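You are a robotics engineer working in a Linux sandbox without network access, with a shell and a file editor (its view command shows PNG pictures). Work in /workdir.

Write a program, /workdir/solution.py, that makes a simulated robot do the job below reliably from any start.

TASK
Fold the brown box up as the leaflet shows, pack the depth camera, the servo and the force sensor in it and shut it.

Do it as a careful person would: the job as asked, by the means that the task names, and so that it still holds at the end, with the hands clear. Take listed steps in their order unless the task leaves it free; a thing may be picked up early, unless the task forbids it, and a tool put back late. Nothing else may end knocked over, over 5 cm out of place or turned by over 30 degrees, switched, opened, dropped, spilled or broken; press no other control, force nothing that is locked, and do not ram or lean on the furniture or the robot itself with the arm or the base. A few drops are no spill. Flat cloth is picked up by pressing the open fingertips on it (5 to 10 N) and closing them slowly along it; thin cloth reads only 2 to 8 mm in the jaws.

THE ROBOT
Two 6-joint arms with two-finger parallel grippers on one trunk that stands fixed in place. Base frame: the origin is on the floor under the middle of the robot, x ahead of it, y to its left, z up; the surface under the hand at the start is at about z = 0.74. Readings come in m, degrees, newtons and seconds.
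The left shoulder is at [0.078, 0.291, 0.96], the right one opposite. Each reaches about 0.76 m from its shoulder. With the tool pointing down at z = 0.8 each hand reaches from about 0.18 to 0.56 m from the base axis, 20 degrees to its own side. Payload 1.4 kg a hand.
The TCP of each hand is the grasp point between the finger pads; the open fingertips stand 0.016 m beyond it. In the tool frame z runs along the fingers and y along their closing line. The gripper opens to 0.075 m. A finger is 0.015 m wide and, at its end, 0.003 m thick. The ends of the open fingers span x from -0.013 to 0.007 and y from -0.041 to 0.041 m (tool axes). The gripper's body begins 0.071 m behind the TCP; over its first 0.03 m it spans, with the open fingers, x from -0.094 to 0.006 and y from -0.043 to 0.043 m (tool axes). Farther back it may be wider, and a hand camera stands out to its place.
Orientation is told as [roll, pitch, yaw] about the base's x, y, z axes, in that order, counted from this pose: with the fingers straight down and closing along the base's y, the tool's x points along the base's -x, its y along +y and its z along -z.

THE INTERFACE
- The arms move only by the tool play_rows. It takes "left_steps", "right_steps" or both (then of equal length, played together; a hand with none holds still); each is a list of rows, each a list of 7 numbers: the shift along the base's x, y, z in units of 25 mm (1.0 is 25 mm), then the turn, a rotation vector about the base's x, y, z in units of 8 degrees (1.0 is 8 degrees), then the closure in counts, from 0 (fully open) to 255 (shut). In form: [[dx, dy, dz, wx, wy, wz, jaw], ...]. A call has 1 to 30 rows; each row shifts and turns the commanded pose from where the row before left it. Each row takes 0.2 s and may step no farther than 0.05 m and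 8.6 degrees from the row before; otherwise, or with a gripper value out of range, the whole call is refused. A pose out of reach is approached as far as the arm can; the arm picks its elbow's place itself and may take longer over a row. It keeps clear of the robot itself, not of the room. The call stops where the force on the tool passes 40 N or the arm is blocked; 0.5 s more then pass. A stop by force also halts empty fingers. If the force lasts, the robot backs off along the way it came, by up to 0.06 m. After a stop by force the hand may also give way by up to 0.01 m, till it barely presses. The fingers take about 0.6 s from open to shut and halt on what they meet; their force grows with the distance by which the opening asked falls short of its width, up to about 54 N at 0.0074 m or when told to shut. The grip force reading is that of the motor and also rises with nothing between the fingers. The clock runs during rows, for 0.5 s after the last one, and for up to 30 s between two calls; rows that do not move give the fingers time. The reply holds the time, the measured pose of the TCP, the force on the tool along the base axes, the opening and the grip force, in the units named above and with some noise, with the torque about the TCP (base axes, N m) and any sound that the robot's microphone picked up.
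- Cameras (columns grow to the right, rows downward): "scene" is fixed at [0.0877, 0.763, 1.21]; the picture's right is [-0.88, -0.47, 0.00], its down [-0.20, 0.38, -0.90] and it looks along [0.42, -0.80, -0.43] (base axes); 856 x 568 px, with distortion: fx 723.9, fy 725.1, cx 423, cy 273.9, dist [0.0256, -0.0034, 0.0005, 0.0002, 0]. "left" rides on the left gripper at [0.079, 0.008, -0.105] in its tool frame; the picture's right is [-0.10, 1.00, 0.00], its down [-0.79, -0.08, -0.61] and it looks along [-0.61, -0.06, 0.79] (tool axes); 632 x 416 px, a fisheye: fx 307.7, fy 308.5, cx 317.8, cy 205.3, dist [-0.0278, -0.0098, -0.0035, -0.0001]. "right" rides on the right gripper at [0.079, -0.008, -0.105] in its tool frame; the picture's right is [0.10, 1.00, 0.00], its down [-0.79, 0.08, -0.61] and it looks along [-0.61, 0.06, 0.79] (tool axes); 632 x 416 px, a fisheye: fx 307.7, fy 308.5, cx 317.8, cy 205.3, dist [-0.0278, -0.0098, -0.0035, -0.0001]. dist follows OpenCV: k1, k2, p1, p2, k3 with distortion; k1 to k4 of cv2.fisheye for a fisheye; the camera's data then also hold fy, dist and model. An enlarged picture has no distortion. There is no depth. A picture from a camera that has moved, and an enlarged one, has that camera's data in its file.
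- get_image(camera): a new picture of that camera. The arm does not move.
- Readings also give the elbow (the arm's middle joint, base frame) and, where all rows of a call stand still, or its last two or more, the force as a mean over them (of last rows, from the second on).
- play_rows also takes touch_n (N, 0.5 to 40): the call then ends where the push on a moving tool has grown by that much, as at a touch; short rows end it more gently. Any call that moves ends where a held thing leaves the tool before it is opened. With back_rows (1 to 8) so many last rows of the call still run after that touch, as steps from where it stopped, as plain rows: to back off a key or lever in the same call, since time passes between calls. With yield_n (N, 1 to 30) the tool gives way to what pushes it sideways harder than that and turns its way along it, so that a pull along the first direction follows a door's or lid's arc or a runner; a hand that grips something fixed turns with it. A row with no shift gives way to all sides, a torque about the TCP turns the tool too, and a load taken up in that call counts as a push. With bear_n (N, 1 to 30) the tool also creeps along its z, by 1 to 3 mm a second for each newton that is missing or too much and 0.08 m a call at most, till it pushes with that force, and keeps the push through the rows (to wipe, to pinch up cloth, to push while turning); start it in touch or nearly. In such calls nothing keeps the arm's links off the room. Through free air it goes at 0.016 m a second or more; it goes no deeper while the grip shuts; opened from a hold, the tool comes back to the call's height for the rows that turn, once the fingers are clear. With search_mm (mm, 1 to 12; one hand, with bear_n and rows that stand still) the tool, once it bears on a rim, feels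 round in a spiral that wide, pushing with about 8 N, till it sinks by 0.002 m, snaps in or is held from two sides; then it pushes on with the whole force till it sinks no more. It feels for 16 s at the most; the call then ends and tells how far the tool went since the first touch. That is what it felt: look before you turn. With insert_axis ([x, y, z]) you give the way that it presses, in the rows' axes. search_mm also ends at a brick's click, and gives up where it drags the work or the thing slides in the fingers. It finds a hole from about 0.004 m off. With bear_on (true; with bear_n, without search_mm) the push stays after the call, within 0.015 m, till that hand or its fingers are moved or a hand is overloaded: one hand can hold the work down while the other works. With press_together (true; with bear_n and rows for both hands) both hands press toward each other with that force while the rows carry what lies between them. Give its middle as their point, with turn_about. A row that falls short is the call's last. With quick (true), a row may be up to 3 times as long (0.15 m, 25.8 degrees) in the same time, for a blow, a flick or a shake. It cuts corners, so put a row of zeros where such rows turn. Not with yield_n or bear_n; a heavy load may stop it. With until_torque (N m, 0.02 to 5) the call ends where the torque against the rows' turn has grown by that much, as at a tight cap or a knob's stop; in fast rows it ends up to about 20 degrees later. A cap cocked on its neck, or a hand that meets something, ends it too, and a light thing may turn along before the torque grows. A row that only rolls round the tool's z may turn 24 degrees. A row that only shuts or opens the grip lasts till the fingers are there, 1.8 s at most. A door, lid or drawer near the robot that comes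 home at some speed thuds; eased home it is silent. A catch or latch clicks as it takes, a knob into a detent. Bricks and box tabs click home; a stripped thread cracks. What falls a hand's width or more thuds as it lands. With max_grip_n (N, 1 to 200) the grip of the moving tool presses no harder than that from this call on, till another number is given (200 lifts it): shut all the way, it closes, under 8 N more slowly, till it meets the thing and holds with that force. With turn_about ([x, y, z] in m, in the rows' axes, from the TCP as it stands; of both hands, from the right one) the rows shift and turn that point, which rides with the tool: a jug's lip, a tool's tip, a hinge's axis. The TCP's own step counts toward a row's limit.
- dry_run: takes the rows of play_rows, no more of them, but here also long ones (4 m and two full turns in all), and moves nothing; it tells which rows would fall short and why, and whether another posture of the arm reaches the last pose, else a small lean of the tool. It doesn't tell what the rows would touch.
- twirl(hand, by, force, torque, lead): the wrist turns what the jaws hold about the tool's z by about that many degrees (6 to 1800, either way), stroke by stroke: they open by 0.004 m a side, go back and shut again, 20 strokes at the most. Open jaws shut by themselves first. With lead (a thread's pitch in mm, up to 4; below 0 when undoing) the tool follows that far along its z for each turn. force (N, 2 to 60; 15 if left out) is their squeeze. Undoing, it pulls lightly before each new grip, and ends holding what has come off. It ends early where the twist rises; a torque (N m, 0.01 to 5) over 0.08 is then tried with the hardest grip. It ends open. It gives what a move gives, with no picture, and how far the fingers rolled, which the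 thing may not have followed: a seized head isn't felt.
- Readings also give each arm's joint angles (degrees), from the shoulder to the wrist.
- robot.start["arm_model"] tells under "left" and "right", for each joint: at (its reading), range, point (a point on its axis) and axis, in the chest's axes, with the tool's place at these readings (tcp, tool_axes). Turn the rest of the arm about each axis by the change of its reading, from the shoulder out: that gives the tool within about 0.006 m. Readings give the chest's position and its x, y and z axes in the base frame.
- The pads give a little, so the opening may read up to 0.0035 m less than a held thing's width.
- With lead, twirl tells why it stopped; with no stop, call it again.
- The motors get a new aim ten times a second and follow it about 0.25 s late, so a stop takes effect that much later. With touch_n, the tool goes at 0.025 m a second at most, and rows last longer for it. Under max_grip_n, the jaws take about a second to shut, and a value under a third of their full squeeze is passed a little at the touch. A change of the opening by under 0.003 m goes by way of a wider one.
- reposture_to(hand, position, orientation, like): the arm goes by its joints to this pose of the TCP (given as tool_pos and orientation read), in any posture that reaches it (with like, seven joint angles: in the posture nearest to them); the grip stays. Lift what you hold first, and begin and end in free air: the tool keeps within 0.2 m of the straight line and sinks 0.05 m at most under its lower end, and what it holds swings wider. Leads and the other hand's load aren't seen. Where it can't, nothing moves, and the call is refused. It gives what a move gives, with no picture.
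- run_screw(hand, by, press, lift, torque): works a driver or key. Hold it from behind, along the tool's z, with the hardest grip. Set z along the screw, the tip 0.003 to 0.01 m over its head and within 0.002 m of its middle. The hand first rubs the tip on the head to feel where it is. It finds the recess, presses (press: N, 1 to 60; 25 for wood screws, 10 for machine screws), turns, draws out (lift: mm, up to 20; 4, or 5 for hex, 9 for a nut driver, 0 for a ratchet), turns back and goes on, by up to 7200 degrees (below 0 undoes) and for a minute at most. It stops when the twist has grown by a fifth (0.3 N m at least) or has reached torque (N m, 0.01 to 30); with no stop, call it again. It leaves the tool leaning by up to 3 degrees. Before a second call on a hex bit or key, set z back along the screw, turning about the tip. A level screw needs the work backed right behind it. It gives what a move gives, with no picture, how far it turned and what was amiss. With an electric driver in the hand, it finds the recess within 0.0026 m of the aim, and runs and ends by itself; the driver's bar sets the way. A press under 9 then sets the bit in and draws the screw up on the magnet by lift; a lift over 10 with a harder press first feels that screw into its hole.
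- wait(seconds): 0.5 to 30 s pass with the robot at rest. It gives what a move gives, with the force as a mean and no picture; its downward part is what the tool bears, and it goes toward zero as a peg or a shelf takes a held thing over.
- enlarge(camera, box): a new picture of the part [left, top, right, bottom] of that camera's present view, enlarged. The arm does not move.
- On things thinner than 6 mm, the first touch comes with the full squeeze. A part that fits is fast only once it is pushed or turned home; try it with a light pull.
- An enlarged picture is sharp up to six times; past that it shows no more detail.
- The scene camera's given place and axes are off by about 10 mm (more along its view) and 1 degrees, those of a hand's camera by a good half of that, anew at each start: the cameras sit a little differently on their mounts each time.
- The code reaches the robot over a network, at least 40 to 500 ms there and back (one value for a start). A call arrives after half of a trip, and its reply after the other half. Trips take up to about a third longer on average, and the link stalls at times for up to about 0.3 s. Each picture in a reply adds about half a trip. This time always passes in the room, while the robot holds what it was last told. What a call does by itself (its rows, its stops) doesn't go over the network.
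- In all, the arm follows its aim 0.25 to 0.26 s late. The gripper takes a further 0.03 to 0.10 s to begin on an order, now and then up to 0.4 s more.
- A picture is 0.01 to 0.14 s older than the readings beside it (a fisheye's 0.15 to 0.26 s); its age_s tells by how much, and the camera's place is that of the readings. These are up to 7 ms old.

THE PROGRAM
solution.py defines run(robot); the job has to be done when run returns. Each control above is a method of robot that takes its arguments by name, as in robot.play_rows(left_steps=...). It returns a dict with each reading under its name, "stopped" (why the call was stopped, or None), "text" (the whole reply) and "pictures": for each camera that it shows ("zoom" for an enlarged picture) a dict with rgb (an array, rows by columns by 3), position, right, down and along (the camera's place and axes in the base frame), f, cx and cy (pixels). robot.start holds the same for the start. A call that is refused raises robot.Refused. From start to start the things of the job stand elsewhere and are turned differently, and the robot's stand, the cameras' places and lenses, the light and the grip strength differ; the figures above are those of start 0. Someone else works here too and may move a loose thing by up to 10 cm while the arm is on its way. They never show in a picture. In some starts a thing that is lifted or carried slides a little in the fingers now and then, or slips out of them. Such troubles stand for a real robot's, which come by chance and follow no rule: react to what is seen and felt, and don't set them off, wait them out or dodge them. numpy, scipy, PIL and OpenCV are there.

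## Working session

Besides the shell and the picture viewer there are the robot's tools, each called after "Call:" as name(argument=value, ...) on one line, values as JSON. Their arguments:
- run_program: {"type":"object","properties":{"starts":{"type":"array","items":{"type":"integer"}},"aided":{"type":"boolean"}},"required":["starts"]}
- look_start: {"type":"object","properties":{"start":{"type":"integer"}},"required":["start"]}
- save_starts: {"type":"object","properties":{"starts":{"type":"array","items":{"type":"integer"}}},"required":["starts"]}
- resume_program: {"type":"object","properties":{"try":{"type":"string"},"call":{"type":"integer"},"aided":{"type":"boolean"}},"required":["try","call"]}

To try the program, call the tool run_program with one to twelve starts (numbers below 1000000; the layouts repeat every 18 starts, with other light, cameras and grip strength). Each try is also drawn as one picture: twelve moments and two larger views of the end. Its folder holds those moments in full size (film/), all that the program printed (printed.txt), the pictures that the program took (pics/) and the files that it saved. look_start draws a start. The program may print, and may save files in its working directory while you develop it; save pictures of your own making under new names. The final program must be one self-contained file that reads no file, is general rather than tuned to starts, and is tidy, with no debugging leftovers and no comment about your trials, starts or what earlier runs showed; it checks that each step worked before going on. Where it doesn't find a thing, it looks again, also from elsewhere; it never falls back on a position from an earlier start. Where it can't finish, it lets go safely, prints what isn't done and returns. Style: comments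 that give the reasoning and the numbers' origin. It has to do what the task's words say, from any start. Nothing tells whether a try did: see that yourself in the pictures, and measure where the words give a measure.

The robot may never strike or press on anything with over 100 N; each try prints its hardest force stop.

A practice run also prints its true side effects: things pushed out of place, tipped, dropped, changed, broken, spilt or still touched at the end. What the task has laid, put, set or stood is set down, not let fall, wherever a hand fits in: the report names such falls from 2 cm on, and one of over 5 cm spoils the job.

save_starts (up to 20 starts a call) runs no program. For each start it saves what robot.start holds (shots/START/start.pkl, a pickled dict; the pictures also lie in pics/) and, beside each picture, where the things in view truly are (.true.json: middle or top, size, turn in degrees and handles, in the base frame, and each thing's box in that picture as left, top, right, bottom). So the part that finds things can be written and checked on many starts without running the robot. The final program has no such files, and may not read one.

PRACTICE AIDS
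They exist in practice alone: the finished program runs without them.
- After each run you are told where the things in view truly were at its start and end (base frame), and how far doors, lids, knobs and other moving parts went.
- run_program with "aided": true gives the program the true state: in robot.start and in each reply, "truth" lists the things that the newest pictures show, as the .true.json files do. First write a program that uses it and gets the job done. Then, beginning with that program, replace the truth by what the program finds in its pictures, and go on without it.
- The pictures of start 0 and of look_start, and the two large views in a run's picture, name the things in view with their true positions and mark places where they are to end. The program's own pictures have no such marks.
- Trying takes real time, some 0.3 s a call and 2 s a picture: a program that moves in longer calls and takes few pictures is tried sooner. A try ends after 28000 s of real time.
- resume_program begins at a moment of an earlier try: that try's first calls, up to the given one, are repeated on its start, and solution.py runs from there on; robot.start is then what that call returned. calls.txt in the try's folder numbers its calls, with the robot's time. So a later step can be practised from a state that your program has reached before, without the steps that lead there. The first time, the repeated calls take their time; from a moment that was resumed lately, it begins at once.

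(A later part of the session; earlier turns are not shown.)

Call:
run_program(starts=[90,91,92,93,97,98,100,101,102,104,105,107], aided=true)

```text
start 90: the program ran to its end; ended at 2053 s after 1237 calls; force stops 0; side effects: none; picture: runs/072_start90/film.png
truly, at the start (base frame, m): brown box middle [0.514, 0.03, 0.741], turned -169.0 degrees; depth camera middle [0.509, -0.331, 0.75], turned 34.0 degrees; brown box inside top [0.514, 0.028, 0.743], turned -169.0 degrees; servo middle [0.5, 0.39, 0.75], turned -44.0 degrees; force sensor middle [0.416, 0.334, 0.749], turned 169.0 degrees; brown box right front ear middle [0.384, 0.1, 0.741], turned to -0.0 degrees (shut 90.0, open 0.0); brown box inner wall middle [0.486, 0.17, 0.741], turned to 0.0 degrees (shut 90.0, open 0.0); brown box wall top middle [0.491, 0.145, 0.741], turned to 0.0 degrees (shut 90.0, open 0.0); brown box front wall middle [0.496, 0.12, 0.741], turned to -0.0 degrees (shut 90.0, open 0.0); brown box right side middle [0.402, 0.008, 0.741], turned to 0.0 degrees (shut 90.0, open 0.0); brown box right back ear middle [0.42, -0.082, 0.741], turned to 0.0 degrees (shut 90.0, open 0.0); brown box right lid wing middle [0.447, -0.168, 0.741], turned to 0.0 degrees (shut 90.0, open 0.0); brown box left front ear middle [0.608, 0.144, 0.741], turned to -0.0 degrees (shut 90.0, open 0.0); brown box back wall middle [0.532, -0.06, 0.741], turned to -0.0 degrees (shut 90.0, open 0.0); brown box left side middle [0.626, 0.052, 0.741], turned to 0.0 degrees (shut 90.0, open 0.0); brown box lid middle [0.548, -0.145, 0.741], turned to -0.0 degrees (shut 90.0, open 0.0)
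truly, at the end (base frame, m): brown box middle [0.406, 0.084, 0.741], turned -174.0 degrees; brown box wall top middle [0.399, 0.15, 0.787], turned to 80.7 degrees (shut 90.0, open 0.0); brown box front wall middle [0.399, 0.153, 0.764], turned to 89.4 degrees (shut 90.0, open 0.0); brown box lid flap middle [0.4, 0.141, 0.774], turned to 88.5 degrees (shut 90.0, open 0.0); brown box inner wall middle [0.4, 0.146, 0.765], turned to 98.3 degrees (shut 90.0, open 0.0); brown box right lid wing middle [0.319, 0.072, 0.772], turned to 88.2 degrees (shut 90.0, open 0.0); brown box right side middle [0.314, 0.075, 0.764], turned to 88.8 degrees (shut 90.0, open 0.0); brown box lid middle [0.407, 0.077, 0.789], turned to 90.6 degrees (shut 90.0, open 0.0)
truly, parts that move: brown box right front ear turns from 90 (shut) to 0 (open) degrees: -0 at the start, -6.2 to 153.5 on the way, 89.6 at the end; brown box inner wall turns from 90 (shut) to 0 (open) degrees: 0 at the start, 0 to 110 on the way, 98.3 at the end; brown box wall top turns from 90 (shut) to 0 (open) degrees: 0 at the start, -0.5 to 97.7 on the way, 80.7 at the end; brown box front wall turns from 90 (shut) to 0 (open) degrees: -0 at the start, -0.3 to 90.5 on the way, 89.4 at the end; brown box right side turns from 90 (shut) to 0 (open) degrees: 0 at the start, 0 to 137.4 on the way, 88.8 at the end; brown box right back ear turns from 90 (shut) to 0 (open) degrees: 0 at the start, -6.2 to 151.8 on the way, 89.3 at the end; brown box right lid wing turns from 90 (shut) to 0 (open) degrees: 0 at the start, 0 to 149.7 on the way, 88.2 at the end; brown box left front ear turns from 90 (shut) to 0 (open) degrees: -0 at the start, -9.3 to 153.5 on the way, 89.6 at the end
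fold a side up: the box is not as it was expected; looking again

start 91: the program ran to its end; ended at 2301 s after 1173 calls; force stops 1, the hardest at 40 N; side effects: none; picture: runs/072_start91/film.png
truly, at the start (base frame, m): brown box middle [0.336, -0.061, 0.741], turned -153.0 degrees; depth camera middle [0.356, -0.464, 0.75], turned -171.0 degrees; brown box inside top [0.337, -0.062, 0.743], turned -153.0 degrees; servo middle [0.499, 0.259, 0.75], turned -87.0 degrees; force sensor middle [0.574, 0.187, 0.749], turned 70.0 degrees; brown box back wall middle [0.378, -0.142, 0.741], turned to -0.0 degrees (shut 90.0, open 0.0); brown box wall top middle [0.282, 0.044, 0.741], turned to -0.0 degrees (shut 90.0, open 0.0); brown box inner wall middle [0.27, 0.066, 0.741], turned to 0.0 degrees (shut 90.0, open 0.0); brown box left front ear middle [0.394, 0.075, 0.741], turned to -0.0 degrees (shut 90.0, open 0.0); brown box front wall middle [0.294, 0.021, 0.741], turned to -0.0 degrees (shut 90.0, open 0.0); brown box lid middle [0.418, -0.219, 0.741], turned to -0.0 degrees (shut 90.0, open 0.0); brown box right back ear middle [0.277, -0.194, 0.741], turned to 0.0 degrees (shut 90.0, open 0.0); brown box right lid wing middle [0.327, -0.269, 0.741], turned to 0.0 degrees (shut 90.0, open 0.0); brown box right side middle [0.235, -0.113, 0.741], turned to 0.0 degrees (shut 90.0, open 0.0); brown box left side middle [0.437, -0.008, 0.741], turned to 0.0 degrees (shut 90.0, open 0.0); brown box left back ear middle [0.479, -0.089, 0.741], turned to 0.0 degrees (shut 90.0, open 0.0)
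truly, at the end (base frame, m): brown box middle [0.447, 0.076, 0.741], turned -178.0 degrees; brown box wall top middle [0.445, 0.142, 0.787], turned to 83.8 degrees (shut 90.0, open 0.0); brown box front wall middle [0.445, 0.145, 0.764], turned to 89.4 degrees (shut 90.0, open 0.0); brown box inner wall middle [0.445, 0.138, 0.765], turned to 95.2 degrees (shut 90.0, open 0.0); brown box lid flap middle [0.446, 0.134, 0.768], turned to 86.7 degrees (shut 90.0, open 0.0); brown box right side middle [0.355, 0.074, 0.764], turned to 89.1 degrees (shut 90.0, open 0.0); brown box right lid wing middle [0.361, 0.069, 0.77], turned to 91.4 degrees (shut 90.0, open 0.0); brown box lid middle [0.447, 0.069, 0.786], turned to 92.8 degrees (shut 90.0, open 0.0)
truly, parts that move: brown box back wall turns from 90 (shut) to 0 (open) degrees: -0 at the start, -0.6 to 90.6 on the way, 87.2 at the end; brown box wall top turns from 90 (shut) to 0 (open) degrees: -0 at the start, -0.6 to 97.2 on the way, 83.8 at the end; brown box inner wall turns from 90 (shut) to 0 (open) degrees: 0 at the start, 0 to 109.7 on the way, 95.2 at the end; brown box left front ear turns from 90 (shut) to 0 (open) degrees: -0 at the start, -7.3 to 151.7 on the way, 89.6 at the end; brown box front wall turns from 90 (shut) to 0 (open) degrees: -0 at the start, -0.3 to 90.5 on the way, 89.4 at the end; brown box lid turns from 90 (shut) to 0 (open) degrees: -0 at the start, -0.2 to 92.8 on the way, 92.8 at the end; brown box right back ear turns from 90 (shut) to 0 (open) degrees: 0 at the start, -8.8 to 151 on the way, 89.4 at the end; brown box right lid wing turns from 90 (shut) to 0 (open) degrees: 0 at the start, 0 to 154.7 on the way, 91.4 at the end

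start 92: the program ran to its end; ended at 1834 s after 1070 calls; force stops 0; side effects: none; picture: runs/072_start92/film.png
truly, at the start (base frame, m): brown box middle [0.456, 0.055, 0.741], turned -166.0 degrees; depth camera middle [0.454, -0.442, 0.75], turned 69.0 degrees; brown box inside top [0.456, 0.053, 0.743], turned -166.0 degrees; servo middle [0.433, 0.245, 0.75], turned -137.0 degrees; force sensor middle [0.553, 0.273, 0.749], turned -71.0 degrees; brown box right back ear middle [0.367, -0.061, 0.741], turned to 0.0 degrees (shut 90.0, open 0.0); brown box right lid wing middle [0.398, -0.145, 0.741], turned to 0.0 degrees (shut 90.0, open 0.0); brown box right side middle [0.345, 0.028, 0.741], turned to 0.0 degrees (shut 90.0, open 0.0); brown box lid middle [0.498, -0.118, 0.741], turned to -0.0 degrees (shut 90.0, open 0.0); brown box back wall middle [0.478, -0.034, 0.741], turned to -0.0 degrees (shut 90.0, open 0.0); brown box lid flap middle [0.518, -0.198, 0.741], turned to 0.0 degrees (shut 90.0, open 0.0); brown box right front ear middle [0.323, 0.119, 0.741], turned to -0.0 degrees (shut 90.0, open 0.0); brown box left lid wing middle [0.6, -0.096, 0.741], turned to 0.0 degrees (shut 90.0, open 0.0); brown box front wall middle [0.434, 0.144, 0.741], turned to -0.0 degrees (shut 90.0, open 0.0); brown box left back ear middle [0.588, -0.006, 0.741], turned to 0.0 degrees (shut 90.0, open 0.0); brown box wall top middle [0.428, 0.169, 0.741], turned to -0.0 degrees (shut 90.0, open 0.0)
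truly, at the end (base frame, m): brown box middle [0.421, 0.085, 0.741], turned -176.0 degrees; brown box inside top [0.421, 0.083, 0.743], turned -176.0 degrees; brown box wall top middle [0.416, 0.151, 0.787], turned to 82.6 degrees (shut 90.0, open 0.0); brown box front wall middle [0.416, 0.154, 0.764], turned to 89.4 degrees (shut 90.0, open 0.0); brown box inner wall middle [0.416, 0.147, 0.765], turned to 96.4 degrees (shut 90.0, open 0.0); brown box lid flap middle [0.416, 0.142, 0.767], turned to 86.3 degrees (shut 90.0, open 0.0); brown box right side middle [0.329, 0.078, 0.764], turned to 89.2 degrees (shut 90.0, open 0.0); brown box right lid wing middle [0.334, 0.074, 0.769], turned to 88.2 degrees (shut 90.0, open 0.0); brown box lid middle [0.421, 0.078, 0.786], turned to 93.3 degrees (shut 90.0, open 0.0)
truly, parts that move: brown box right back ear turns from 90 (shut) to 0 (open) degrees: 0 at the start, -14.4 to 149.9 on the way, 89.5 at the end; brown box right lid wing turns from 90 (shut) to 0 (open) degrees: 0 at the start, 0 to 149.8 on the way, 88.2 at the end; brown box right side turns from 90 (shut) to 0 (open) degrees: 0 at the start, 0 to 141.3 on the way, 89.2 at the end; brown box lid turns from 90 (shut) to 0 (open) degrees: -0 at the start, -0.2 to 93.3 on the way, 93.3 at the end; brown box back wall turns from 90 (shut) to 0 (open) degrees: -0 at the start, -0.7 to 90.6 on the way, 87.2 at the end; brown box lid flap turns from 90 (shut) to 0 (open) degrees: 0 at the start, 0 to 108.8 on the way, 86.3 at the end; brown box right front ear turns from 90 (shut) to 0 (open) degrees: -0 at the start, -14.4 to 150.6 on the way, 89.6 at the end; brown box left lid wing turns from 90 (shut) to 0 (open) degrees: 0 at the start, 0 to 152.8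 on the way, 89.9 at the end

start 93: the program ran to its end; ended at 1773 s after 1068 calls; force stops 0; side effects: none; picture: runs/072_start93/film.png
truly, at the start (base frame, m): brown box middle [0.336, 0.061, 0.741], turned -155.0 degrees; depth camera middle [0.436, -0.336, 0.75], turned 10.0 degrees; brown box inside top [0.337, 0.059, 0.743], turned -155.0 degrees; servo middle [0.368, 0.387, 0.75], turned -136.0 degrees; force sensor middle [0.251, 0.276, 0.749], turned -132.0 degrees; brown box left front ear middle [0.4, 0.194, 0.741], turned to -0.0 degrees (shut 90.0, open 0.0); brown box inner wall middle [0.276, 0.191, 0.741], turned to 0.0 degrees (shut 90.0, open 0.0); brown box wall top middle [0.287, 0.168, 0.741], turned to -0.0 degrees (shut 90.0, open 0.0); brown box right back ear middle [0.27, -0.07, 0.741], turned to 0.0 degrees (shut 90.0, open 0.0); brown box front wall middle [0.297, 0.144, 0.741], turned to -0.0 degrees (shut 90.0, open 0.0); brown box right side middle [0.232, 0.013, 0.741], turned to 0.0 degrees (shut 90.0, open 0.0); brown box left side middle [0.44, 0.108, 0.741], turned to 0.0 degrees (shut 90.0, open 0.0); brown box back wall middle [0.374, -0.023, 0.741], turned to -0.0 degrees (shut 90.0, open 0.0); brown box right lid wing middle [0.317, -0.147, 0.741], turned to 0.0 degrees (shut 90.0, open 0.0); brown box lid middle [0.41, -0.101, 0.741], turned to -0.0 degrees (shut 90.0, open 0.0); brown box right front ear middle [0.193, 0.099, 0.741], turned to -0.0 degrees (shut 90.0, open 0.0)
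truly, at the end (base frame, m): brown box middle [0.417, 0.054, 0.741], turned -175.0 degrees; brown box wall top middle [0.411, 0.12, 0.787], turned to 82.2 degrees (shut 90.0, open 0.0); brown box front wall middle [0.411, 0.123, 0.764], turned to 89.4 degrees (shut 90.0, open 0.0); brown box inner wall middle [0.412, 0.116, 0.765], turned to 96.8 degrees (shut 90.0, open 0.0); brown box lid flap middle [0.412, 0.111, 0.768], turned to 86.5 degrees (shut 90.0, open 0.0); brown box right side middle [0.325, 0.046, 0.764], turned to 89.2 degrees (shut 90.0, open 0.0); brown box right lid wing middle [0.33, 0.042, 0.769], turned to 87.5 degrees (shut 90.0, open 0.0)
truly, parts that move: brown box left front ear turns from 90 (shut) to 0 (open) degrees: -0 at the start, -8.7 to 154.7 on the way, 89.6 at the end; brown box inner wall turns from 90 (shut) to 0 (open) degrees: 0 at the start, -0.2 to 109.9 on the way, 96.8 at the end; brown box wall top turns from 90 (shut) to 0 (open) degrees: -0 at the start, -0.2 to 97.6 on the way, 82.2 at the end; brown box right back ear turns from 90 (shut) to 0 (open) degrees: 0 at the start, -18.6 to 149.7 on the way, 89.3 at the end; brown box front wall turns from 90 (shut) to 0 (open) degrees: -0 at the start, -0.3 to 90.7 on the way, 89.4 at the end; brown box right side turns from 90 (shut) to 0 (open) degrees: 0 at the start, 0 to 142.7 on the way, 89.2 at the end; brown box left side turns from 90 (shut) to 0 (open) degrees: 0 at the start, 0 to 139.4 on the way, 89.2 at the end; brown box back wall turns from 90 (shut) to 0 (open) degrees: -0 at the start, -0.6 to 90.6 on the way, 87.2 at the end
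lay the box straight: the left hand does not come to bear on the box; looking again

start 97: the program ran to its end; ended at 2112 s after 1074 calls; force stops 0; side effects: none; picture: runs/072_start97/film.png
truly, at the start (base frame, m): brown box middle [0.424, 0.095, 0.741], turned -169.0 degrees; depth camera middle [0.313, -0.358, 0.75], turned -71.0 degrees; brown box inside top [0.424, 0.094, 0.743], turned -169.0 degrees; servo middle [0.23, 0.261, 0.75], turned 149.0 degrees; force sensor middle [0.318, 0.269, 0.749], turned -122.0 degrees; brown box right front ear middle [0.295, 0.167, 0.741], turned to -0.0 degrees (shut 90.0, open 0.0); brown box inner wall middle [0.398, 0.236, 0.741], turned to 0.0 degrees (shut 90.0, open 0.0); brown box wall top middle [0.402, 0.211, 0.741], turned to -0.0 degrees (shut 90.0, open 0.0); brown box right back ear middle [0.329, -0.015, 0.741], turned to 0.0 degrees (shut 90.0, open 0.0); brown box front wall middle [0.407, 0.186, 0.741], turned to -0.0 degrees (shut 90.0, open 0.0); brown box right lid wing middle [0.355, -0.102, 0.741], turned to 0.0 degrees (shut 90.0, open 0.0); brown box right side middle [0.312, 0.074, 0.741], turned to 0.0 degrees (shut 90.0, open 0.0); brown box back wall middle [0.441, 0.005, 0.741], turned to -0.0 degrees (shut 90.0, open 0.0); brown box lid middle [0.457, -0.08, 0.741], turned to -0.0 degrees (shut 90.0, open 0.0); brown box left front ear middle [0.519, 0.209, 0.741], turned to -0.0 degrees (shut 90.0, open 0.0); brown box lid flap middle [0.472, -0.161, 0.741], turned to 0.0 degrees (shut 90.0, open 0.0)
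truly, at the end (base frame, m): brown box middle [0.421, 0.081, 0.741], turned -174.0 degrees; brown box inside top [0.421, 0.079, 0.743], turned -174.0 degrees; brown box wall top middle [0.414, 0.147, 0.787], turned to 80.6 degrees (shut 90.0, open 0.0); brown box front wall middle [0.414, 0.15, 0.764], turned to 89.4 degrees (shut 90.0, open 0.0); brown box inner wall middle [0.414, 0.143, 0.765], turned to 98.4 degrees (shut 90.0, open 0.0); brown box lid flap middle [0.415, 0.138, 0.767], turned to 86.2 degrees (shut 90.0, open 0.0); brown box right side middle [0.33, 0.071, 0.764], turned to 89.2 degrees (shut 90.0, open 0.0); brown box right lid wing middle [0.335, 0.067, 0.769], turned to 87.7 degrees (shut 90.0, open 0.0); brown box lid middle [0.422, 0.074, 0.786], turned to 93.4 degrees (shut 90.0, open 0.0)
truly, parts that move: brown box right front ear turns from 90 (shut) to 0 (open) degrees: -0 at the start, -6.2 to 150.6 on the way, 89.6 at the end; brown box inner wall turns from 90 (shut) to 0 (open) degrees: 0 at the start, 0 to 109.4 on the way, 98.4 at the end; brown box wall top turns from 90 (shut) to 0 (open) degrees: -0 at the start, -0.3 to 97.5 on the way, 80.6 at the end; brown box right back ear turns from 90 (shut) to 0 (open) degrees: 0 at the start, -6.2 to 152.9 on the way, 89.6 at the end; brown box front wall turns from 90 (shut) to 0 (open) degrees: -0 at the start, -0.3 to 90.6 on the way, 89.4 at the end; brown box right lid wing turns from 90 (shut) to 0 (open) degrees: 0 at the start, 0 to 148 on the way, 87.7 at the end; brown box right side turns from 90 (shut) to 0 (open) degrees: 0 at the start, 0 to 137.4 on the way, 89.2 at the end; brown box back wall turns from 90 (shut) to 0 (open) degrees: -0 at the start, -0.6 to 90.6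 on the way, 87.3 at the end

start 98: the program ran to its end; ended at 2768 s after 1434 calls; force stops 7, the hardest at 46 N; side effects: none; picture: runs/072_start98/film.png
truly, at the start (base frame, m): brown box middle [0.519, 0.061, 0.741], turned -154.0 degrees; depth camera middle [0.641, -0.317, 0.75], turned 135.0 degrees; brown box inside top [0.52, 0.059, 0.743], turned -154.0 degrees; servo middle [0.43, 0.274, 0.75], turned -47.0 degrees; force sensor middle [0.315, 0.235, 0.749], turned 98.0 degrees; brown box right front ear middle [0.375, 0.095, 0.741], turned to -0.0 degrees (shut 90.0, open 0.0); brown box inner wall middle [0.456, 0.189, 0.741], turned to 0.0 degrees (shut 90.0, open 0.0); brown box wall top middle [0.467, 0.166, 0.741], turned to -0.0 degrees (shut 90.0, open 0.0); brown box front wall middle [0.479, 0.143, 0.741], turned to -0.0 degrees (shut 90.0, open 0.0); brown box right side middle [0.416, 0.01, 0.741], turned to 0.0 degrees (shut 90.0, open 0.0); brown box right back ear middle [0.457, -0.071, 0.741], turned to 0.0 degrees (shut 90.0, open 0.0); brown box right lid wing middle [0.505, -0.148, 0.741], turned to 0.0 degrees (shut 90.0, open 0.0); brown box left front ear middle [0.58, 0.196, 0.741], turned to -0.0 degrees (shut 90.0, open 0.0); brown box back wall middle [0.559, -0.022, 0.741], turned to -0.0 degrees (shut 90.0, open 0.0); brown box left side middle [0.622, 0.111, 0.741], turned to 0.0 degrees (shut 90.0, open 0.0); brown box lid middle [0.597, -0.099, 0.741], turned to -0.0 degrees (shut 90.0, open 0.0)
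truly, at the end (base frame, m): brown box middle [0.415, 0.065, 0.741], turned -169.0 degrees; brown box inside top [0.415, 0.063, 0.743], turned -169.0 degrees; brown box wall top middle [0.402, 0.13, 0.787], turned to 81.5 degrees (shut 90.0, open 0.0); brown box front wall middle [0.401, 0.133, 0.764], turned to 89.4 degrees (shut 90.0, open 0.0); brown box inner wall middle [0.403, 0.126, 0.765], turned to 97.5 degrees (shut 90.0, open 0.0); brown box lid flap middle [0.403, 0.122, 0.771], turned to 87.6 degrees (shut 90.0, open 0.0); brown box right side middle [0.324, 0.047, 0.764], turned to 89.0 degrees (shut 90.0, open 0.0); brown box right lid wing middle [0.329, 0.044, 0.771], turned to 88.2 degrees (shut 90.0, open 0.0); brown box lid middle [0.416, 0.058, 0.788], turned to 91.8 degrees (shut 90.0, open 0.0)
truly, parts that move: brown box right front ear turns from 90 (shut) to 0 (open) degrees: -0 at the start, -9.3 to 147.9 on the way, 89.6 at the end; brown box inner wall turns from 90 (shut) to 0 (open) degrees: 0 at the start, 0 to 110.6 on the way, 97.5 at the end; brown box wall top turns from 90 (shut) to 0 (open) degrees: -0 at the start, -0.5 to 97.7 on the way, 81.5 at the end; brown box front wall turns from 90 (shut) to 0 (open) degrees: -0 at the start, -0.3 to 90.5 on the way, 89.4 at the end; brown box right side turns from 90 (shut) to 0 (open) degrees: 0 at the start, 0 to 138.9 on the way, 89 at the end; brown box right back ear turns from 90 (shut) to 0 (open) degrees: 0 at the start, -9.3 to 145.5 on the way, 89.3 at the end; brown box right lid wing turns from 90 (shut) to 0 (open) degrees: 0 at the start, 0 to 148.7 on the way, 88.2 at the end; brown box left front ear turns from 90 (shut) to 0 (open) degrees: -0 at the start, -7.7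 to 152.6 on the way, 89.6 at the end

start 100: the program ran to its end; ended at 1782 s after 1057 calls; force stops 0; side effects: none; picture: runs/072_start100/film.png
truly, at the start (base frame, m): brown box middle [0.493, 0.011, 0.741], turned 176.0 degrees; depth camera middle [0.416, -0.321, 0.75], turned 99.0 degrees; brown box inside top [0.493, 0.009, 0.743], turned 176.0 degrees; servo middle [0.582, 0.249, 0.75], turned 117.0 degrees; force sensor middle [0.451, 0.274, 0.749], turned -155.0 degrees; brown box right back ear middle [0.373, -0.072, 0.741], turned to 0.0 degrees (shut 90.0, open 0.0); brown box right lid wing middle [0.376, -0.162, 0.741], turned to 0.0 degrees (shut 90.0, open 0.0); brown box right side middle [0.379, 0.019, 0.741], turned to 0.0 degrees (shut 90.0, open 0.0); brown box back wall middle [0.486, -0.081, 0.741], turned to -0.0 degrees (shut 90.0, open 0.0); brown box right front ear middle [0.386, 0.113, 0.741], turned to -0.0 degrees (shut 90.0, open 0.0); brown box lid middle [0.48, -0.167, 0.741], turned to -0.0 degrees (shut 90.0, open 0.0); brown box lid flap middle [0.474, -0.249, 0.741], turned to 0.0 degrees (shut 90.0, open 0.0); brown box front wall middle [0.499, 0.102, 0.741], turned to -0.0 degrees (shut 90.0, open 0.0); brown box wall top middle [0.501, 0.128, 0.741], turned to -0.0 degrees (shut 90.0, open 0.0); brown box left lid wing middle [0.584, -0.177, 0.741], turned to 0.0 degrees (shut 90.0, open 0.0); brown box inner wall middle [0.503, 0.154, 0.741], turned to 0.0 degrees (shut 90.0, open 0.0)
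truly, at the end (base frame, m): brown box wall top middle [0.389, 0.14, 0.787], turned to 82.1 degrees (shut 90.0, open 0.0); brown box front wall middle [0.388, 0.143, 0.764], turned to 89.4 degrees (shut 90.0, open 0.0); brown box inner wall middle [0.389, 0.136, 0.765], turned to 96.9 degrees (shut 90.0, open 0.0); brown box lid flap middle [0.39, 0.131, 0.768], turned to 86.6 degrees (shut 90.0, open 0.0); brown box right side middle [0.305, 0.064, 0.764], turned to 89.1 degrees (shut 90.0, open 0.0); brown box right lid wing middle [0.31, 0.06, 0.769], turned to 88.9 degrees (shut 90.0, open 0.0); brown box lid middle [0.397, 0.067, 0.786], turned to 92.9 degrees (shut 90.0, open 0.0)
truly, parts that move: brown box right back ear turns from 90 (shut) to 0 (open) degrees: 0 at the start, -10.1 to 150.6 on the way, 89.4 at the end; brown box right lid wing turns from 90 (shut) to 0 (open) degrees: 0 at the start, 0 to 151.1 on the way, 88.9 at the end; brown box right side turns from 90 (shut) to 0 (open) degrees: 0 at the start, 0 to 139.3 on the way, 89.1 at the end; brown box back wall turns from 90 (shut) to 0 (open) degrees: -0 at the start, -0.6 to 90.6 on the way, 87.2 at the end; brown box right front ear turns from 90 (shut) to 0 (open) degrees: -0 at the start, -10.1 to 151.6 on the way, 89.6 at the end; brown box lid turns from 90 (shut) to 0 (open) degrees: -0 at the start, -0.2 to 92.9 on the way, 92.9 at the end; brown box lid flap turns from 90 (shut) to 0 (open) degrees: 0 at the start, 0 to 110.2 on the way, 86.6 at the end; brown box front wall turns from 90 (shut) to 0 (open) degrees: -0 at the start, -0.3 to 90.5 on the way, 89.4 at the end

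start 101: the program ran to its end; ended at 2068 s after 1131 calls; force stops 1, the hardest at 40 N; side effects: none; picture: runs/072_start101/film.png
truly, at the start (base frame, m): brown box middle [0.453, -0.004, 0.741], turned -24.0 degrees; depth camera middle [0.295, -0.354, 0.75], turned -50.0 degrees; brown box inside top [0.453, -0.002, 0.743], turned -24.0 degrees; servo middle [0.266, 0.202, 0.75], turned 32.0 degrees; force sensor middle [0.45, 0.329, 0.749], turned -95.0 degrees; brown box left front ear middle [0.31, -0.044, 0.741], turned to -0.0 degrees (shut 90.0, open 0.0); brown box left back ear middle [0.385, 0.126, 0.741], turned to 0.0 degrees (shut 90.0, open 0.0); brown box left lid wing middle [0.43, 0.204, 0.741], turned to 0.0 degrees (shut 90.0, open 0.0); brown box wall top middle [0.406, -0.111, 0.741], turned to -0.0 degrees (shut 90.0, open 0.0); brown box front wall middle [0.416, -0.088, 0.741], turned to -0.0 degrees (shut 90.0, open 0.0); brown box inner wall middle [0.395, -0.135, 0.741], turned to 0.0 degrees (shut 90.0, open 0.0); brown box left side middle [0.348, 0.042, 0.741], turned to 0.0 degrees (shut 90.0, open 0.0); brown box back wall middle [0.489, 0.081, 0.741], turned to -0.0 degrees (shut 90.0, open 0.0); brown box lid middle [0.524, 0.16, 0.741], turned to -0.0 degrees (shut 90.0, open 0.0); brown box right front ear middle [0.52, -0.136, 0.741], turned to -0.0 degrees (shut 90.0, open 0.0); brown box lid flap middle [0.557, 0.235, 0.741], turned to 0.0 degrees (shut 90.0, open 0.0)
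truly, at the end (base frame, m): brown box middle [0.442, -0.08, 0.741], turned 0.0 degrees; brown box wall top middle [0.441, -0.146, 0.787], turned to 82.8 degrees (shut 90.0, open 0.0); brown box front wall middle [0.441, -0.149, 0.764], turned to 89.4 degrees (shut 90.0, open 0.0); brown box inner wall middle [0.441, -0.142, 0.765], turned to 96.3 degrees (shut 90.0, open 0.0); brown box lid flap middle [0.441, -0.138, 0.769], turned to 86.7 degrees (shut 90.0, open 0.0); brown box left side middle [0.35, -0.079, 0.764], turned to 89.1 degrees (shut 90.0, open 0.0); brown box left lid wing middle [0.354, -0.075, 0.77], turned to 87.5 degrees (shut 90.0, open 0.0); brown box lid middle [0.442, -0.073, 0.787], turned to 92.7 degrees (shut 90.0, open 0.0)
truly, parts that move: brown box left front ear turns from 90 (shut) to 0 (open) degrees: -0 at the start, -11.9 to 154.6 on the way, 89.6 at the end; brown box left back ear turns from 90 (shut) to 0 (open) degrees: 0 at the start, -11.9 to 152.5 on the way, 89.4 at the end; brown box left lid wing turns from 90 (shut) to 0 (open) degrees: 0 at the start, 0 to 147.6 on the way, 87.5 at the end; brown box wall top turns from 90 (shut) to 0 (open) degrees: -0 at the start, -0.6 to 97 on the way, 82.8 at the end; brown box front wall turns from 90 (shut) to 0 (open) degrees: -0 at the start, -0.3 to 90.5 on the way, 89.4 at the end; brown box inner wall turns from 90 (shut) to 0 (open) degrees: 0 at the start, 0 to 110.6 on the way, 96.3 at the end; brown box left side turns from 90 (shut) to 0 (open) degrees: 0 at the start, 0 to 140.1 on the way, 89.1 at the end; brown box back wall turns from 90 (shut) to 0 (open) degrees: -0 at the start, -0.6 to 90.6 on the way, 87.2 at the end
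pack the servo: the fingers met something on their way to the servo; looking again

start 102: the program ran to its end; ended at 2043 s after 1223 calls; force stops 5, the hardest at 55 N; side effects: none; picture: runs/072_start102/film.png
truly, at the start (base frame, m): brown box middle [0.445, -0.088, 0.741], turned 174.0 degrees; depth camera middle [0.4, -0.495, 0.75], turned -95.0 degrees; brown box inside top [0.445, -0.09, 0.743], turned 174.0 degrees; servo middle [0.335, 0.106, 0.75], turned 89.0 degrees; force sensor middle [0.442, 0.105, 0.749], turned -168.0 degrees; brown box right back ear middle [0.322, -0.167, 0.741], turned to 0.0 degrees (shut 90.0, open 0.0); brown box right side middle [0.331, -0.076, 0.741], turned to 0.0 degrees (shut 90.0, open 0.0); brown box right lid wing middle [0.323, -0.257, 0.741], turned to 0.0 degrees (shut 90.0, open 0.0); brown box back wall middle [0.436, -0.179, 0.741], turned to -0.0 degrees (shut 90.0, open 0.0); brown box lid middle [0.427, -0.265, 0.741], turned to -0.0 degrees (shut 90.0, open 0.0); brown box right front ear middle [0.341, 0.017, 0.741], turned to -0.0 degrees (shut 90.0, open 0.0); brown box lid flap middle [0.418, -0.347, 0.741], turned to 0.0 degrees (shut 90.0, open 0.0); brown box front wall middle [0.455, 0.003, 0.741], turned to -0.0 degrees (shut 90.0, open 0.0); brown box wall top middle [0.457, 0.029, 0.741], turned to -0.0 degrees (shut 90.0, open 0.0); brown box left back ear middle [0.549, -0.19, 0.741], turned to 0.0 degrees (shut 90.0, open 0.0); brown box left lid wing middle [0.53, -0.279, 0.741], turned to 0.0 degrees (shut 90.0, open 0.0)
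truly, at the end (base frame, m): brown box middle [0.439, 0.07, 0.741], turned -177.0 degrees; brown box wall top middle [0.436, 0.136, 0.787], turned to 82.8 degrees (shut 90.0, open 0.0); brown box front wall middle [0.436, 0.139, 0.764], turned to 89.4 degrees (shut 90.0, open 0.0); brown box inner wall middle [0.437, 0.132, 0.765], turned to 96.5 degrees (shut 90.0, open 0.0); brown box lid flap middle [0.437, 0.128, 0.767], turned to 86.0 degrees (shut 90.0, open 0.0); brown box right side middle [0.348, 0.066, 0.764], turned to 89.2 degrees (shut 90.0, open 0.0); brown box right lid wing middle [0.352, 0.062, 0.769], turned to 87.5 degrees (shut 90.0, open 0.0); brown box lid middle [0.44, 0.063, 0.786], turned to 93.3 degrees (shut 90.0, open 0.0)
truly, parts that move: brown box right back ear turns from 90 (shut) to 0 (open) degrees: 0 at the start, -7.2 to 150.6 on the way, 89.4 at the end; brown box right side turns from 90 (shut) to 0 (open) degrees: 0 at the start, 0 to 137.9 on the way, 89.2 at the end; brown box right lid wing turns from 90 (shut) to 0 (open) degrees: 0 at the start, 0 to 146.7 on the way, 87.5 at the end; brown box back wall turns from 90 (shut) to 0 (open) degrees: -0 at the start, -0.6 to 90.6 on the way, 87.2 at the end; brown box lid turns from 90 (shut) to 0 (open) degrees: -0 at the start, -0.2 to 93.3 on the way, 93.3 at the end; brown box right front ear turns from 90 (shut) to 0 (open) degrees: -0 at the start, -7.2 to 152.5 on the way, 89.6 at the end; brown box lid flap turns from 90 (shut) to 0 (open) degrees: 0 at the start, 0 to 93.8 on the way, 86 at the end; brown box front wall turns from 90 (shut) to 0 (open) degrees: -0 at the start, -0.3 to 90.6 on the way, 89.4 at the end

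start 104: the program ran to its end; ended at 2003 s after 1147 calls; force stops 0; side effects: none; picture: runs/072_start104/film.png
truly, at the start (base frame, m): brown box middle [0.411, 0.175, 0.741], turned -153.0 degrees; depth camera middle [0.312, -0.189, 0.75], turned 159.0 degrees; brown box inside top [0.412, 0.174, 0.743], turned -153.0 degrees; servo middle [0.294, 0.412, 0.75], turned 102.0 degrees; force sensor middle [0.386, 0.39, 0.749], turned 120.0 degrees; brown box right back ear middle [0.351, 0.042, 0.741], turned to 0.0 degrees (shut 90.0, open 0.0); brown box right side middle [0.309, 0.123, 0.741], turned to 0.0 degrees (shut 90.0, open 0.0); brown box right lid wing middle [0.401, -0.033, 0.741], turned to 0.0 degrees (shut 90.0, open 0.0); brown box right front ear middle [0.267, 0.207, 0.741], turned to -0.0 degrees (shut 90.0, open 0.0); brown box back wall middle [0.453, 0.094, 0.741], turned to -0.0 degrees (shut 90.0, open 0.0); brown box inner wall middle [0.346, 0.303, 0.741], turned to 0.0 degrees (shut 90.0, open 0.0); brown box wall top middle [0.357, 0.28, 0.741], turned to -0.0 degrees (shut 90.0, open 0.0); brown box lid middle [0.492, 0.017, 0.741], turned to -0.0 degrees (shut 90.0, open 0.0); brown box front wall middle [0.369, 0.257, 0.741], turned to -0.0 degrees (shut 90.0, open 0.0); brown box lid flap middle [0.53, -0.056, 0.741], turned to 0.0 degrees (shut 90.0, open 0.0); brown box left front ear middle [0.469, 0.311, 0.741], turned to -0.0 degrees (shut 90.0, open 0.0)
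truly, at the end (base frame, m): brown box middle [0.422, 0.062, 0.741], turned -175.0 degrees; brown box wall top middle [0.416, 0.127, 0.787], turned to 80.8 degrees (shut 90.0, open 0.0); brown box front wall middle [0.416, 0.131, 0.764], turned to 89.4 degrees (shut 90.0, open 0.0); brown box inner wall middle [0.417, 0.124, 0.765], turned to 98.2 degrees (shut 90.0, open 0.0); brown box lid flap middle [0.417, 0.119, 0.769], turned to 87.0 degrees (shut 90.0, open 0.0); brown box right side middle [0.33, 0.054, 0.764], turned to 89.1 degrees (shut 90.0, open 0.0); brown box right lid wing middle [0.335, 0.05, 0.77], turned to 88.5 degrees (shut 90.0, open 0.0); brown box lid middle [0.423, 0.055, 0.787], turned to 92.5 degrees (shut 90.0, open 0.0)
truly, parts that move: brown box right back ear turns from 90 (shut) to 0 (open) degrees: 0 at the start, -14.7 to 149.1 on the way, 89.5 at the end; brown box right side turns from 90 (shut) to 0 (open) degrees: 0 at the start, 0 to 141.5 on the way, 89.1 at the end; brown box right lid wing turns from 90 (shut) to 0 (open) degrees: 0 at the start, 0 to 149.8 on the way, 88.5 at the end; brown box right front ear turns from 90 (shut) to 0 (open) degrees: -0 at the start, -14.7 to 154.5 on the way, 89.6 at the end; brown box back wall turns from 90 (shut) to 0 (open) degrees: -0 at the start, -0.6 to 90.6 on the way, 87.2 at the end; brown box inner wall turns from 90 (shut) to 0 (open) degrees: 0 at the start, -0.1 to 110.5 on the way, 98.2 at the end; brown box wall top turns from 90 (shut) to 0 (open) degrees: -0 at the start, -0.2 to 97.5 on the way, 80.8 at the end; brown box lid turns from 90 (shut) to 0 (open) degrees: -0 at the start, -0.1 to 92.5 on the way, 92.5 at the end

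start 105: the program ran to its end; ended at 2153 s after 1216 calls; force stops 1, the hardest at 40 N; side effects: none; picture: runs/072_start105/film.png
truly, at the start (base frame, m): brown box middle [0.471, 0.121, 0.741], turned 149.0 degrees; depth camera middle [0.448, -0.325, 0.75], turned 0.0 degrees; brown box inside top [0.471, 0.12, 0.743], turned 149.0 degrees; servo middle [0.664, 0.267, 0.75], turned -82.0 degrees; force sensor middle [0.397, 0.311, 0.749], turned -55.0 degrees; brown box right lid wing middle [0.289, 0.02, 0.741], turned to 0.0 degrees (shut 90.0, open 0.0); brown box lid flap middle [0.337, -0.102, 0.741], turned to 0.0 degrees (shut 90.0, open 0.0); brown box lid middle [0.379, -0.031, 0.741], turned to -0.0 degrees (shut 90.0, open 0.0); brown box right side middle [0.374, 0.18, 0.741], turned to 0.0 degrees (shut 90.0, open 0.0); brown box right back ear middle [0.327, 0.102, 0.741], turned to 0.0 degrees (shut 90.0, open 0.0); brown box right front ear middle [0.422, 0.261, 0.741], turned to -0.0 degrees (shut 90.0, open 0.0); brown box back wall middle [0.424, 0.043, 0.741], turned to -0.0 degrees (shut 90.0, open 0.0); brown box left lid wing middle [0.467, -0.087, 0.741], turned to 0.0 degrees (shut 90.0, open 0.0); brown box front wall middle [0.519, 0.2, 0.741], turned to -0.0 degrees (shut 90.0, open 0.0); brown box wall top middle [0.532, 0.222, 0.741], turned to -0.0 degrees (shut 90.0, open 0.0); brown box inner wall middle [0.545, 0.244, 0.741], turned to 0.0 degrees (shut 90.0, open 0.0)
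truly, at the end (base frame, m): brown box middle [0.425, 0.076, 0.741], turned -179.0 degrees; brown box inside top [0.425, 0.074, 0.743], turned -179.0 degrees; brown box wall top middle [0.424, 0.142, 0.787], turned to 83.0 degrees (shut 90.0, open 0.0); brown box front wall middle [0.424, 0.145, 0.764], turned to 89.4 degrees (shut 90.0, open 0.0); brown box inner wall middle [0.424, 0.138, 0.765], turned to 96.2 degrees (shut 90.0, open 0.0); brown box lid flap middle [0.424, 0.134, 0.767], turned to 86.1 degrees (shut 90.0, open 0.0); brown box right side middle [0.334, 0.074, 0.764], turned to 89.2 degrees (shut 90.0, open 0.0); brown box right lid wing middle [0.339, 0.069, 0.769], turned to 91.6 degrees (shut 90.0, open 0.0); brown box lid middle [0.426, 0.069, 0.786], turned to 93.2 degrees (shut 90.0, open 0.0)
truly, parts that move: brown box right lid wing turns from 90 (shut) to 0 (open) degrees: 0 at the start, 0 to 154.9 on the way, 91.6 at the end; brown box lid flap turns from 90 (shut) to 0 (open) degrees: 0 at the start, 0 to 108.2 on the way, 86.1 at the end; brown box lid turns from 90 (shut) to 0 (open) degrees: -0 at the start, -0.2 to 93.2 on the way, 93.2 at the end; brown box right side turns from 90 (shut) to 0 (open) degrees: 0 at the start, 0 to 139 on the way, 89.2 at the end; brown box right back ear turns from 90 (shut) to 0 (open) degrees: 0 at the start, -7.9 to 152.8 on the way, 89.5 at the end; brown box right front ear turns from 90 (shut) to 0 (open) degrees: -0 at the start, -7.9 to 151.7 on the way, 89.6 at the end; brown box back wall turns from 90 (shut) to 0 (open) degrees: -0 at the start, -0.6 to 90.6 on the way, 87.2 at the end; brown box left lid wing turns from 90 (shut) to 0 (open) degrees: 0 at the start, 0 to 151.5 on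 the way, 89.2 at the end
lay the box straight: the box is not as it was expected; looking again

start 107: the program ran to its end; ended at 2444 s after 1384 calls; force stops 0; side effects: none; picture: runs/072_start107/film.png
truly, at the start (base frame, m): brown box middle [0.486, 0.037, 0.741], turned 153.0 degrees; depth camera middle [0.566, -0.294, 0.75], turned 173.0 degrees; brown box inside top [0.485, 0.036, 0.743], turned 153.0 degrees; servo middle [0.688, 0.246, 0.75], turned 53.0 degrees; force sensor middle [0.47, 0.27, 0.749], turned -67.0 degrees; brown box right lid wing middle [0.311, -0.077, 0.741], turned to 0.0 degrees (shut 90.0, open 0.0); brown box right back ear middle [0.343, 0.008, 0.741], turned to 0.0 degrees (shut 90.0, open 0.0); brown box right front ear middle [0.427, 0.173, 0.741], turned to -0.0 degrees (shut 90.0, open 0.0); brown box right side middle [0.384, 0.089, 0.741], turned to 0.0 degrees (shut 90.0, open 0.0); brown box lid middle [0.405, -0.122, 0.741], turned to -0.0 degrees (shut 90.0, open 0.0); brown box lid flap middle [0.367, -0.195, 0.741], turned to 0.0 degrees (shut 90.0, open 0.0); brown box back wall middle [0.444, -0.045, 0.741], turned to -0.0 degrees (shut 90.0, open 0.0); brown box front wall middle [0.527, 0.119, 0.741], turned to -0.0 degrees (shut 90.0, open 0.0); brown box wall top middle [0.539, 0.142, 0.741], turned to -0.0 degrees (shut 90.0, open 0.0); brown box inner wall middle [0.55, 0.165, 0.741], turned to 0.0 degrees (shut 90.0, open 0.0); brown box left lid wing middle [0.496, -0.171, 0.741], turned to 0.0 degrees (shut 90.0, open 0.0)
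truly, at the end (base frame, m): brown box middle [0.433, 0.07, 0.741], turned -179.0 degrees; brown box wall top middle [0.431, 0.136, 0.787], turned to 81.5 degrees (shut 90.0, open 0.0); brown box front wall middle [0.431, 0.139, 0.764], turned to 89.4 degrees (shut 90.0, open 0.0); brown box inner wall middle [0.431, 0.132, 0.765], turned to 97.5 degrees (shut 90.0, open 0.0); brown box lid flap middle [0.432, 0.127, 0.767], turned to 86.3 degrees (shut 90.0, open 0.0); brown box right side middle [0.341, 0.068, 0.764], turned to 89.2 degrees (shut 90.0, open 0.0); brown box right lid wing middle [0.347, 0.064, 0.769], turned to 94.5 degrees (shut 90.0, open 0.0); brown box lid middle [0.433, 0.063, 0.786], turned to 93.2 degrees (shut 90.0, open 0.0)
truly, parts that move: brown box right lid wing turns from 90 (shut) to 0 (open) degrees: 0 at the start, 0 to 159.6 on the way, 94.5 at the end; brown box right back ear turns from 90 (shut) to 0 (open) degrees: 0 at the start, -12.7 to 151.3 on the way, 89.4 at the end; brown box right front ear turns from 90 (shut) to 0 (open) degrees: -0 at the start, -12.7 to 156.1 on the way, 89.6 at the end; brown box right side turns from 90 (shut) to 0 (open) degrees: 0 at the start, 0 to 140.5 on the way, 89.2 at the end; brown box lid turns from 90 (shut) to 0 (open) degrees: -0 at the start, -0.2 to 93.2 on the way, 93.2 at the end; brown box lid flap turns from 90 (shut) to 0 (open) degrees: 0 at the start, 0 to 109.2 on the way, 86.3 at the end; brown box back wall turns from 90 (shut) to 0 (open) degrees: -0 at the start, -0.6 to 90.6 on the way, 87.2 at the end; brown box front wall turns from 90 (shut) to 0 (open) degrees: -0 at the start, -0.6 to 90.5 on the way, 89.4 at the end
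fold a wing in: the box is not as it was expected; looking again
fold a wing in: the box is not as it was expected; looking again
```

```bash
cd /workdir && mkdir -p keep072 && cp -r src dev.py keep072/ && ./ct 072 | cut -c1-260 | head -60
```

```text
100  aside drag s+:10,23,36,56,82 s-:28,77,83 be+:86 be-:87 fe+:89 fe-:90 sqs-:83 to:16/-0+19 raise_f crease_ roll_ov drag w+:23,75,90 fl:21,44,64 w-:28,78,89 recover raise_b pack pack pack shut tuck_fl 1782 DONE
101  aside drag s+:0,29,77,81 s-:15,33,55,83 be+:89 be-:84,88 fe+:93 fe-:90 sqs+:82 to:0/1+1*,17/-1+20 raise_f crease_ roll_ov drag w-:19,43,87 fl:24,47,65 w+:26,79,97 recover raise_b pack pack!T1759  recover pack pack shut tuck_fl 2068 DONE
102  aside aside drag drag s+:-1*,-1*,18,27**,57,79,80 s-:28,77,82 be+:85 be-:86 fe+:89 fe-:90 sqs+:83 sqs-:83 to:15/-1+19 raise_f crease_ roll_ov drag w+:17,39*,52,86 fl:28,49 w-:9/14,38,72,87 recover raise_b pack pack pack shut tuck_fl 2042 DONE
104  aside drag s+:19,39,55,77,84 s-:29,78 drag s-:81 be+:84,87 be-:87 fe+:90 fe-:89 sqs-:82 to:16/-0+19 raise_f crease_ roll_ov w+:21,45,89 fl:25,47,65 drag w-:28,75,87 recover raise_b pack pack pack shut tuck_fl 2003 DONE
105  aside drag!T130  recover s+:15,25*,65,77/81,77/82 s-:18,59 drag s-:80,82 be+:83,88 be-:88 fe+:88 fe-:88 sqs+:83 sqs-:83 to:15/-0+19 raise_f crease_ roll_ov w+:24,45,84,92 fl:28,50 w-:1,28,76,88 recover raise_b pack pack pack shut tuck_fl 2152 DONE
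107  aside drag drag s+:13,23,66,73/80,82 s-:-0,0,-1,-0,-0,-0,-1,26,77,81 be+:86 be-:85 fe+:89 fe-:88 sqs+:84 sqs-:82 to:14/-1+18 raise_f crease_ roll_ov latch drag w+:19,41,85,95 fl:27,49 w-:0,12/16,5/16!T1750  recover w-:-6/16!T1814  recover w-:42,86 recover
90  drag s+:14,22,38,50,78/81,79 s-:-6/0,-3/18,-2/18!T442  recover s-:39 drag s-:52,80,81 be+:88 be-:88 fe+:89 fe-:89 sqs+:83 sqs-:83 to:16/-0+19 raise_f crease_ roll_ov w+:22,75,89 fl:25,47,65 w-:15,43,90/87 recover raise_b pack pack pack pack shut tuck_fl 20
91  aside aside aside aside drag s+:21,43*,82 s-:21,44,81 be+:87 be-:89 fe+:89 fe-:88 sqs+:83 sqs-:81 to:15/-1+19 raise_f crease_ roll_ov latch w+:17,29,67,92 fl:29,49 drag w-:14/20,45,90 recover raise_b pack pack pack shut tuck_fl 2300 DONE
92  aside drag s+:12,26,65,77/84,78/84 s-:24,80,84 drag be+:82,91 be-:88 fe+:88 fe-:90 sqs-:84 to:16/-1+20 raise_f crease_ roll_ov w+:19,39,57,88 fl:27,50 w-:28,77,91 recover raise_b pack pack pack shut tuck_fl 1834 DONE
93  drag!T73  recover drag s+:19,45,74/81,84 s-:0,27,78,81 drag be+:87 be-:87 fe+:88 fe-:90 sqs-:82 to:16/-0+18 raise_f crease_ roll_ov w+:20,41,87 fl:28,49 w-:17/20,49,89 recover raise_b pack pack pack shut tuck_fl 1772 DONE
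97  aside drag s+:19,38,52,81 s-:20,44,80,82 drag be+:88 be-:87 fe+:88 fe-:91 sqs+:82 sqs-:83 to:17/-0+20 raise_f crease_ roll_ov w+:21,44,88 fl:27,49 w-:14/18,48,87 recover raise_b pack pack pack shut tuck_fl 2111 DONE
98  aside aside drag drag s+:0*,-1*,0*,15,22,30,66,82 s-:11*,32,57,78,80 drag be+:83,86 be-:90 fe+:85 fe-:89 sqs-:81 to:16/-0+20 raise_f crease_ roll_ov aside aside drag w+:16,32,65,90 fl:21,45,65 drag* drag w-:31,81,94** recover raise_b pack pack pack shut tu
```

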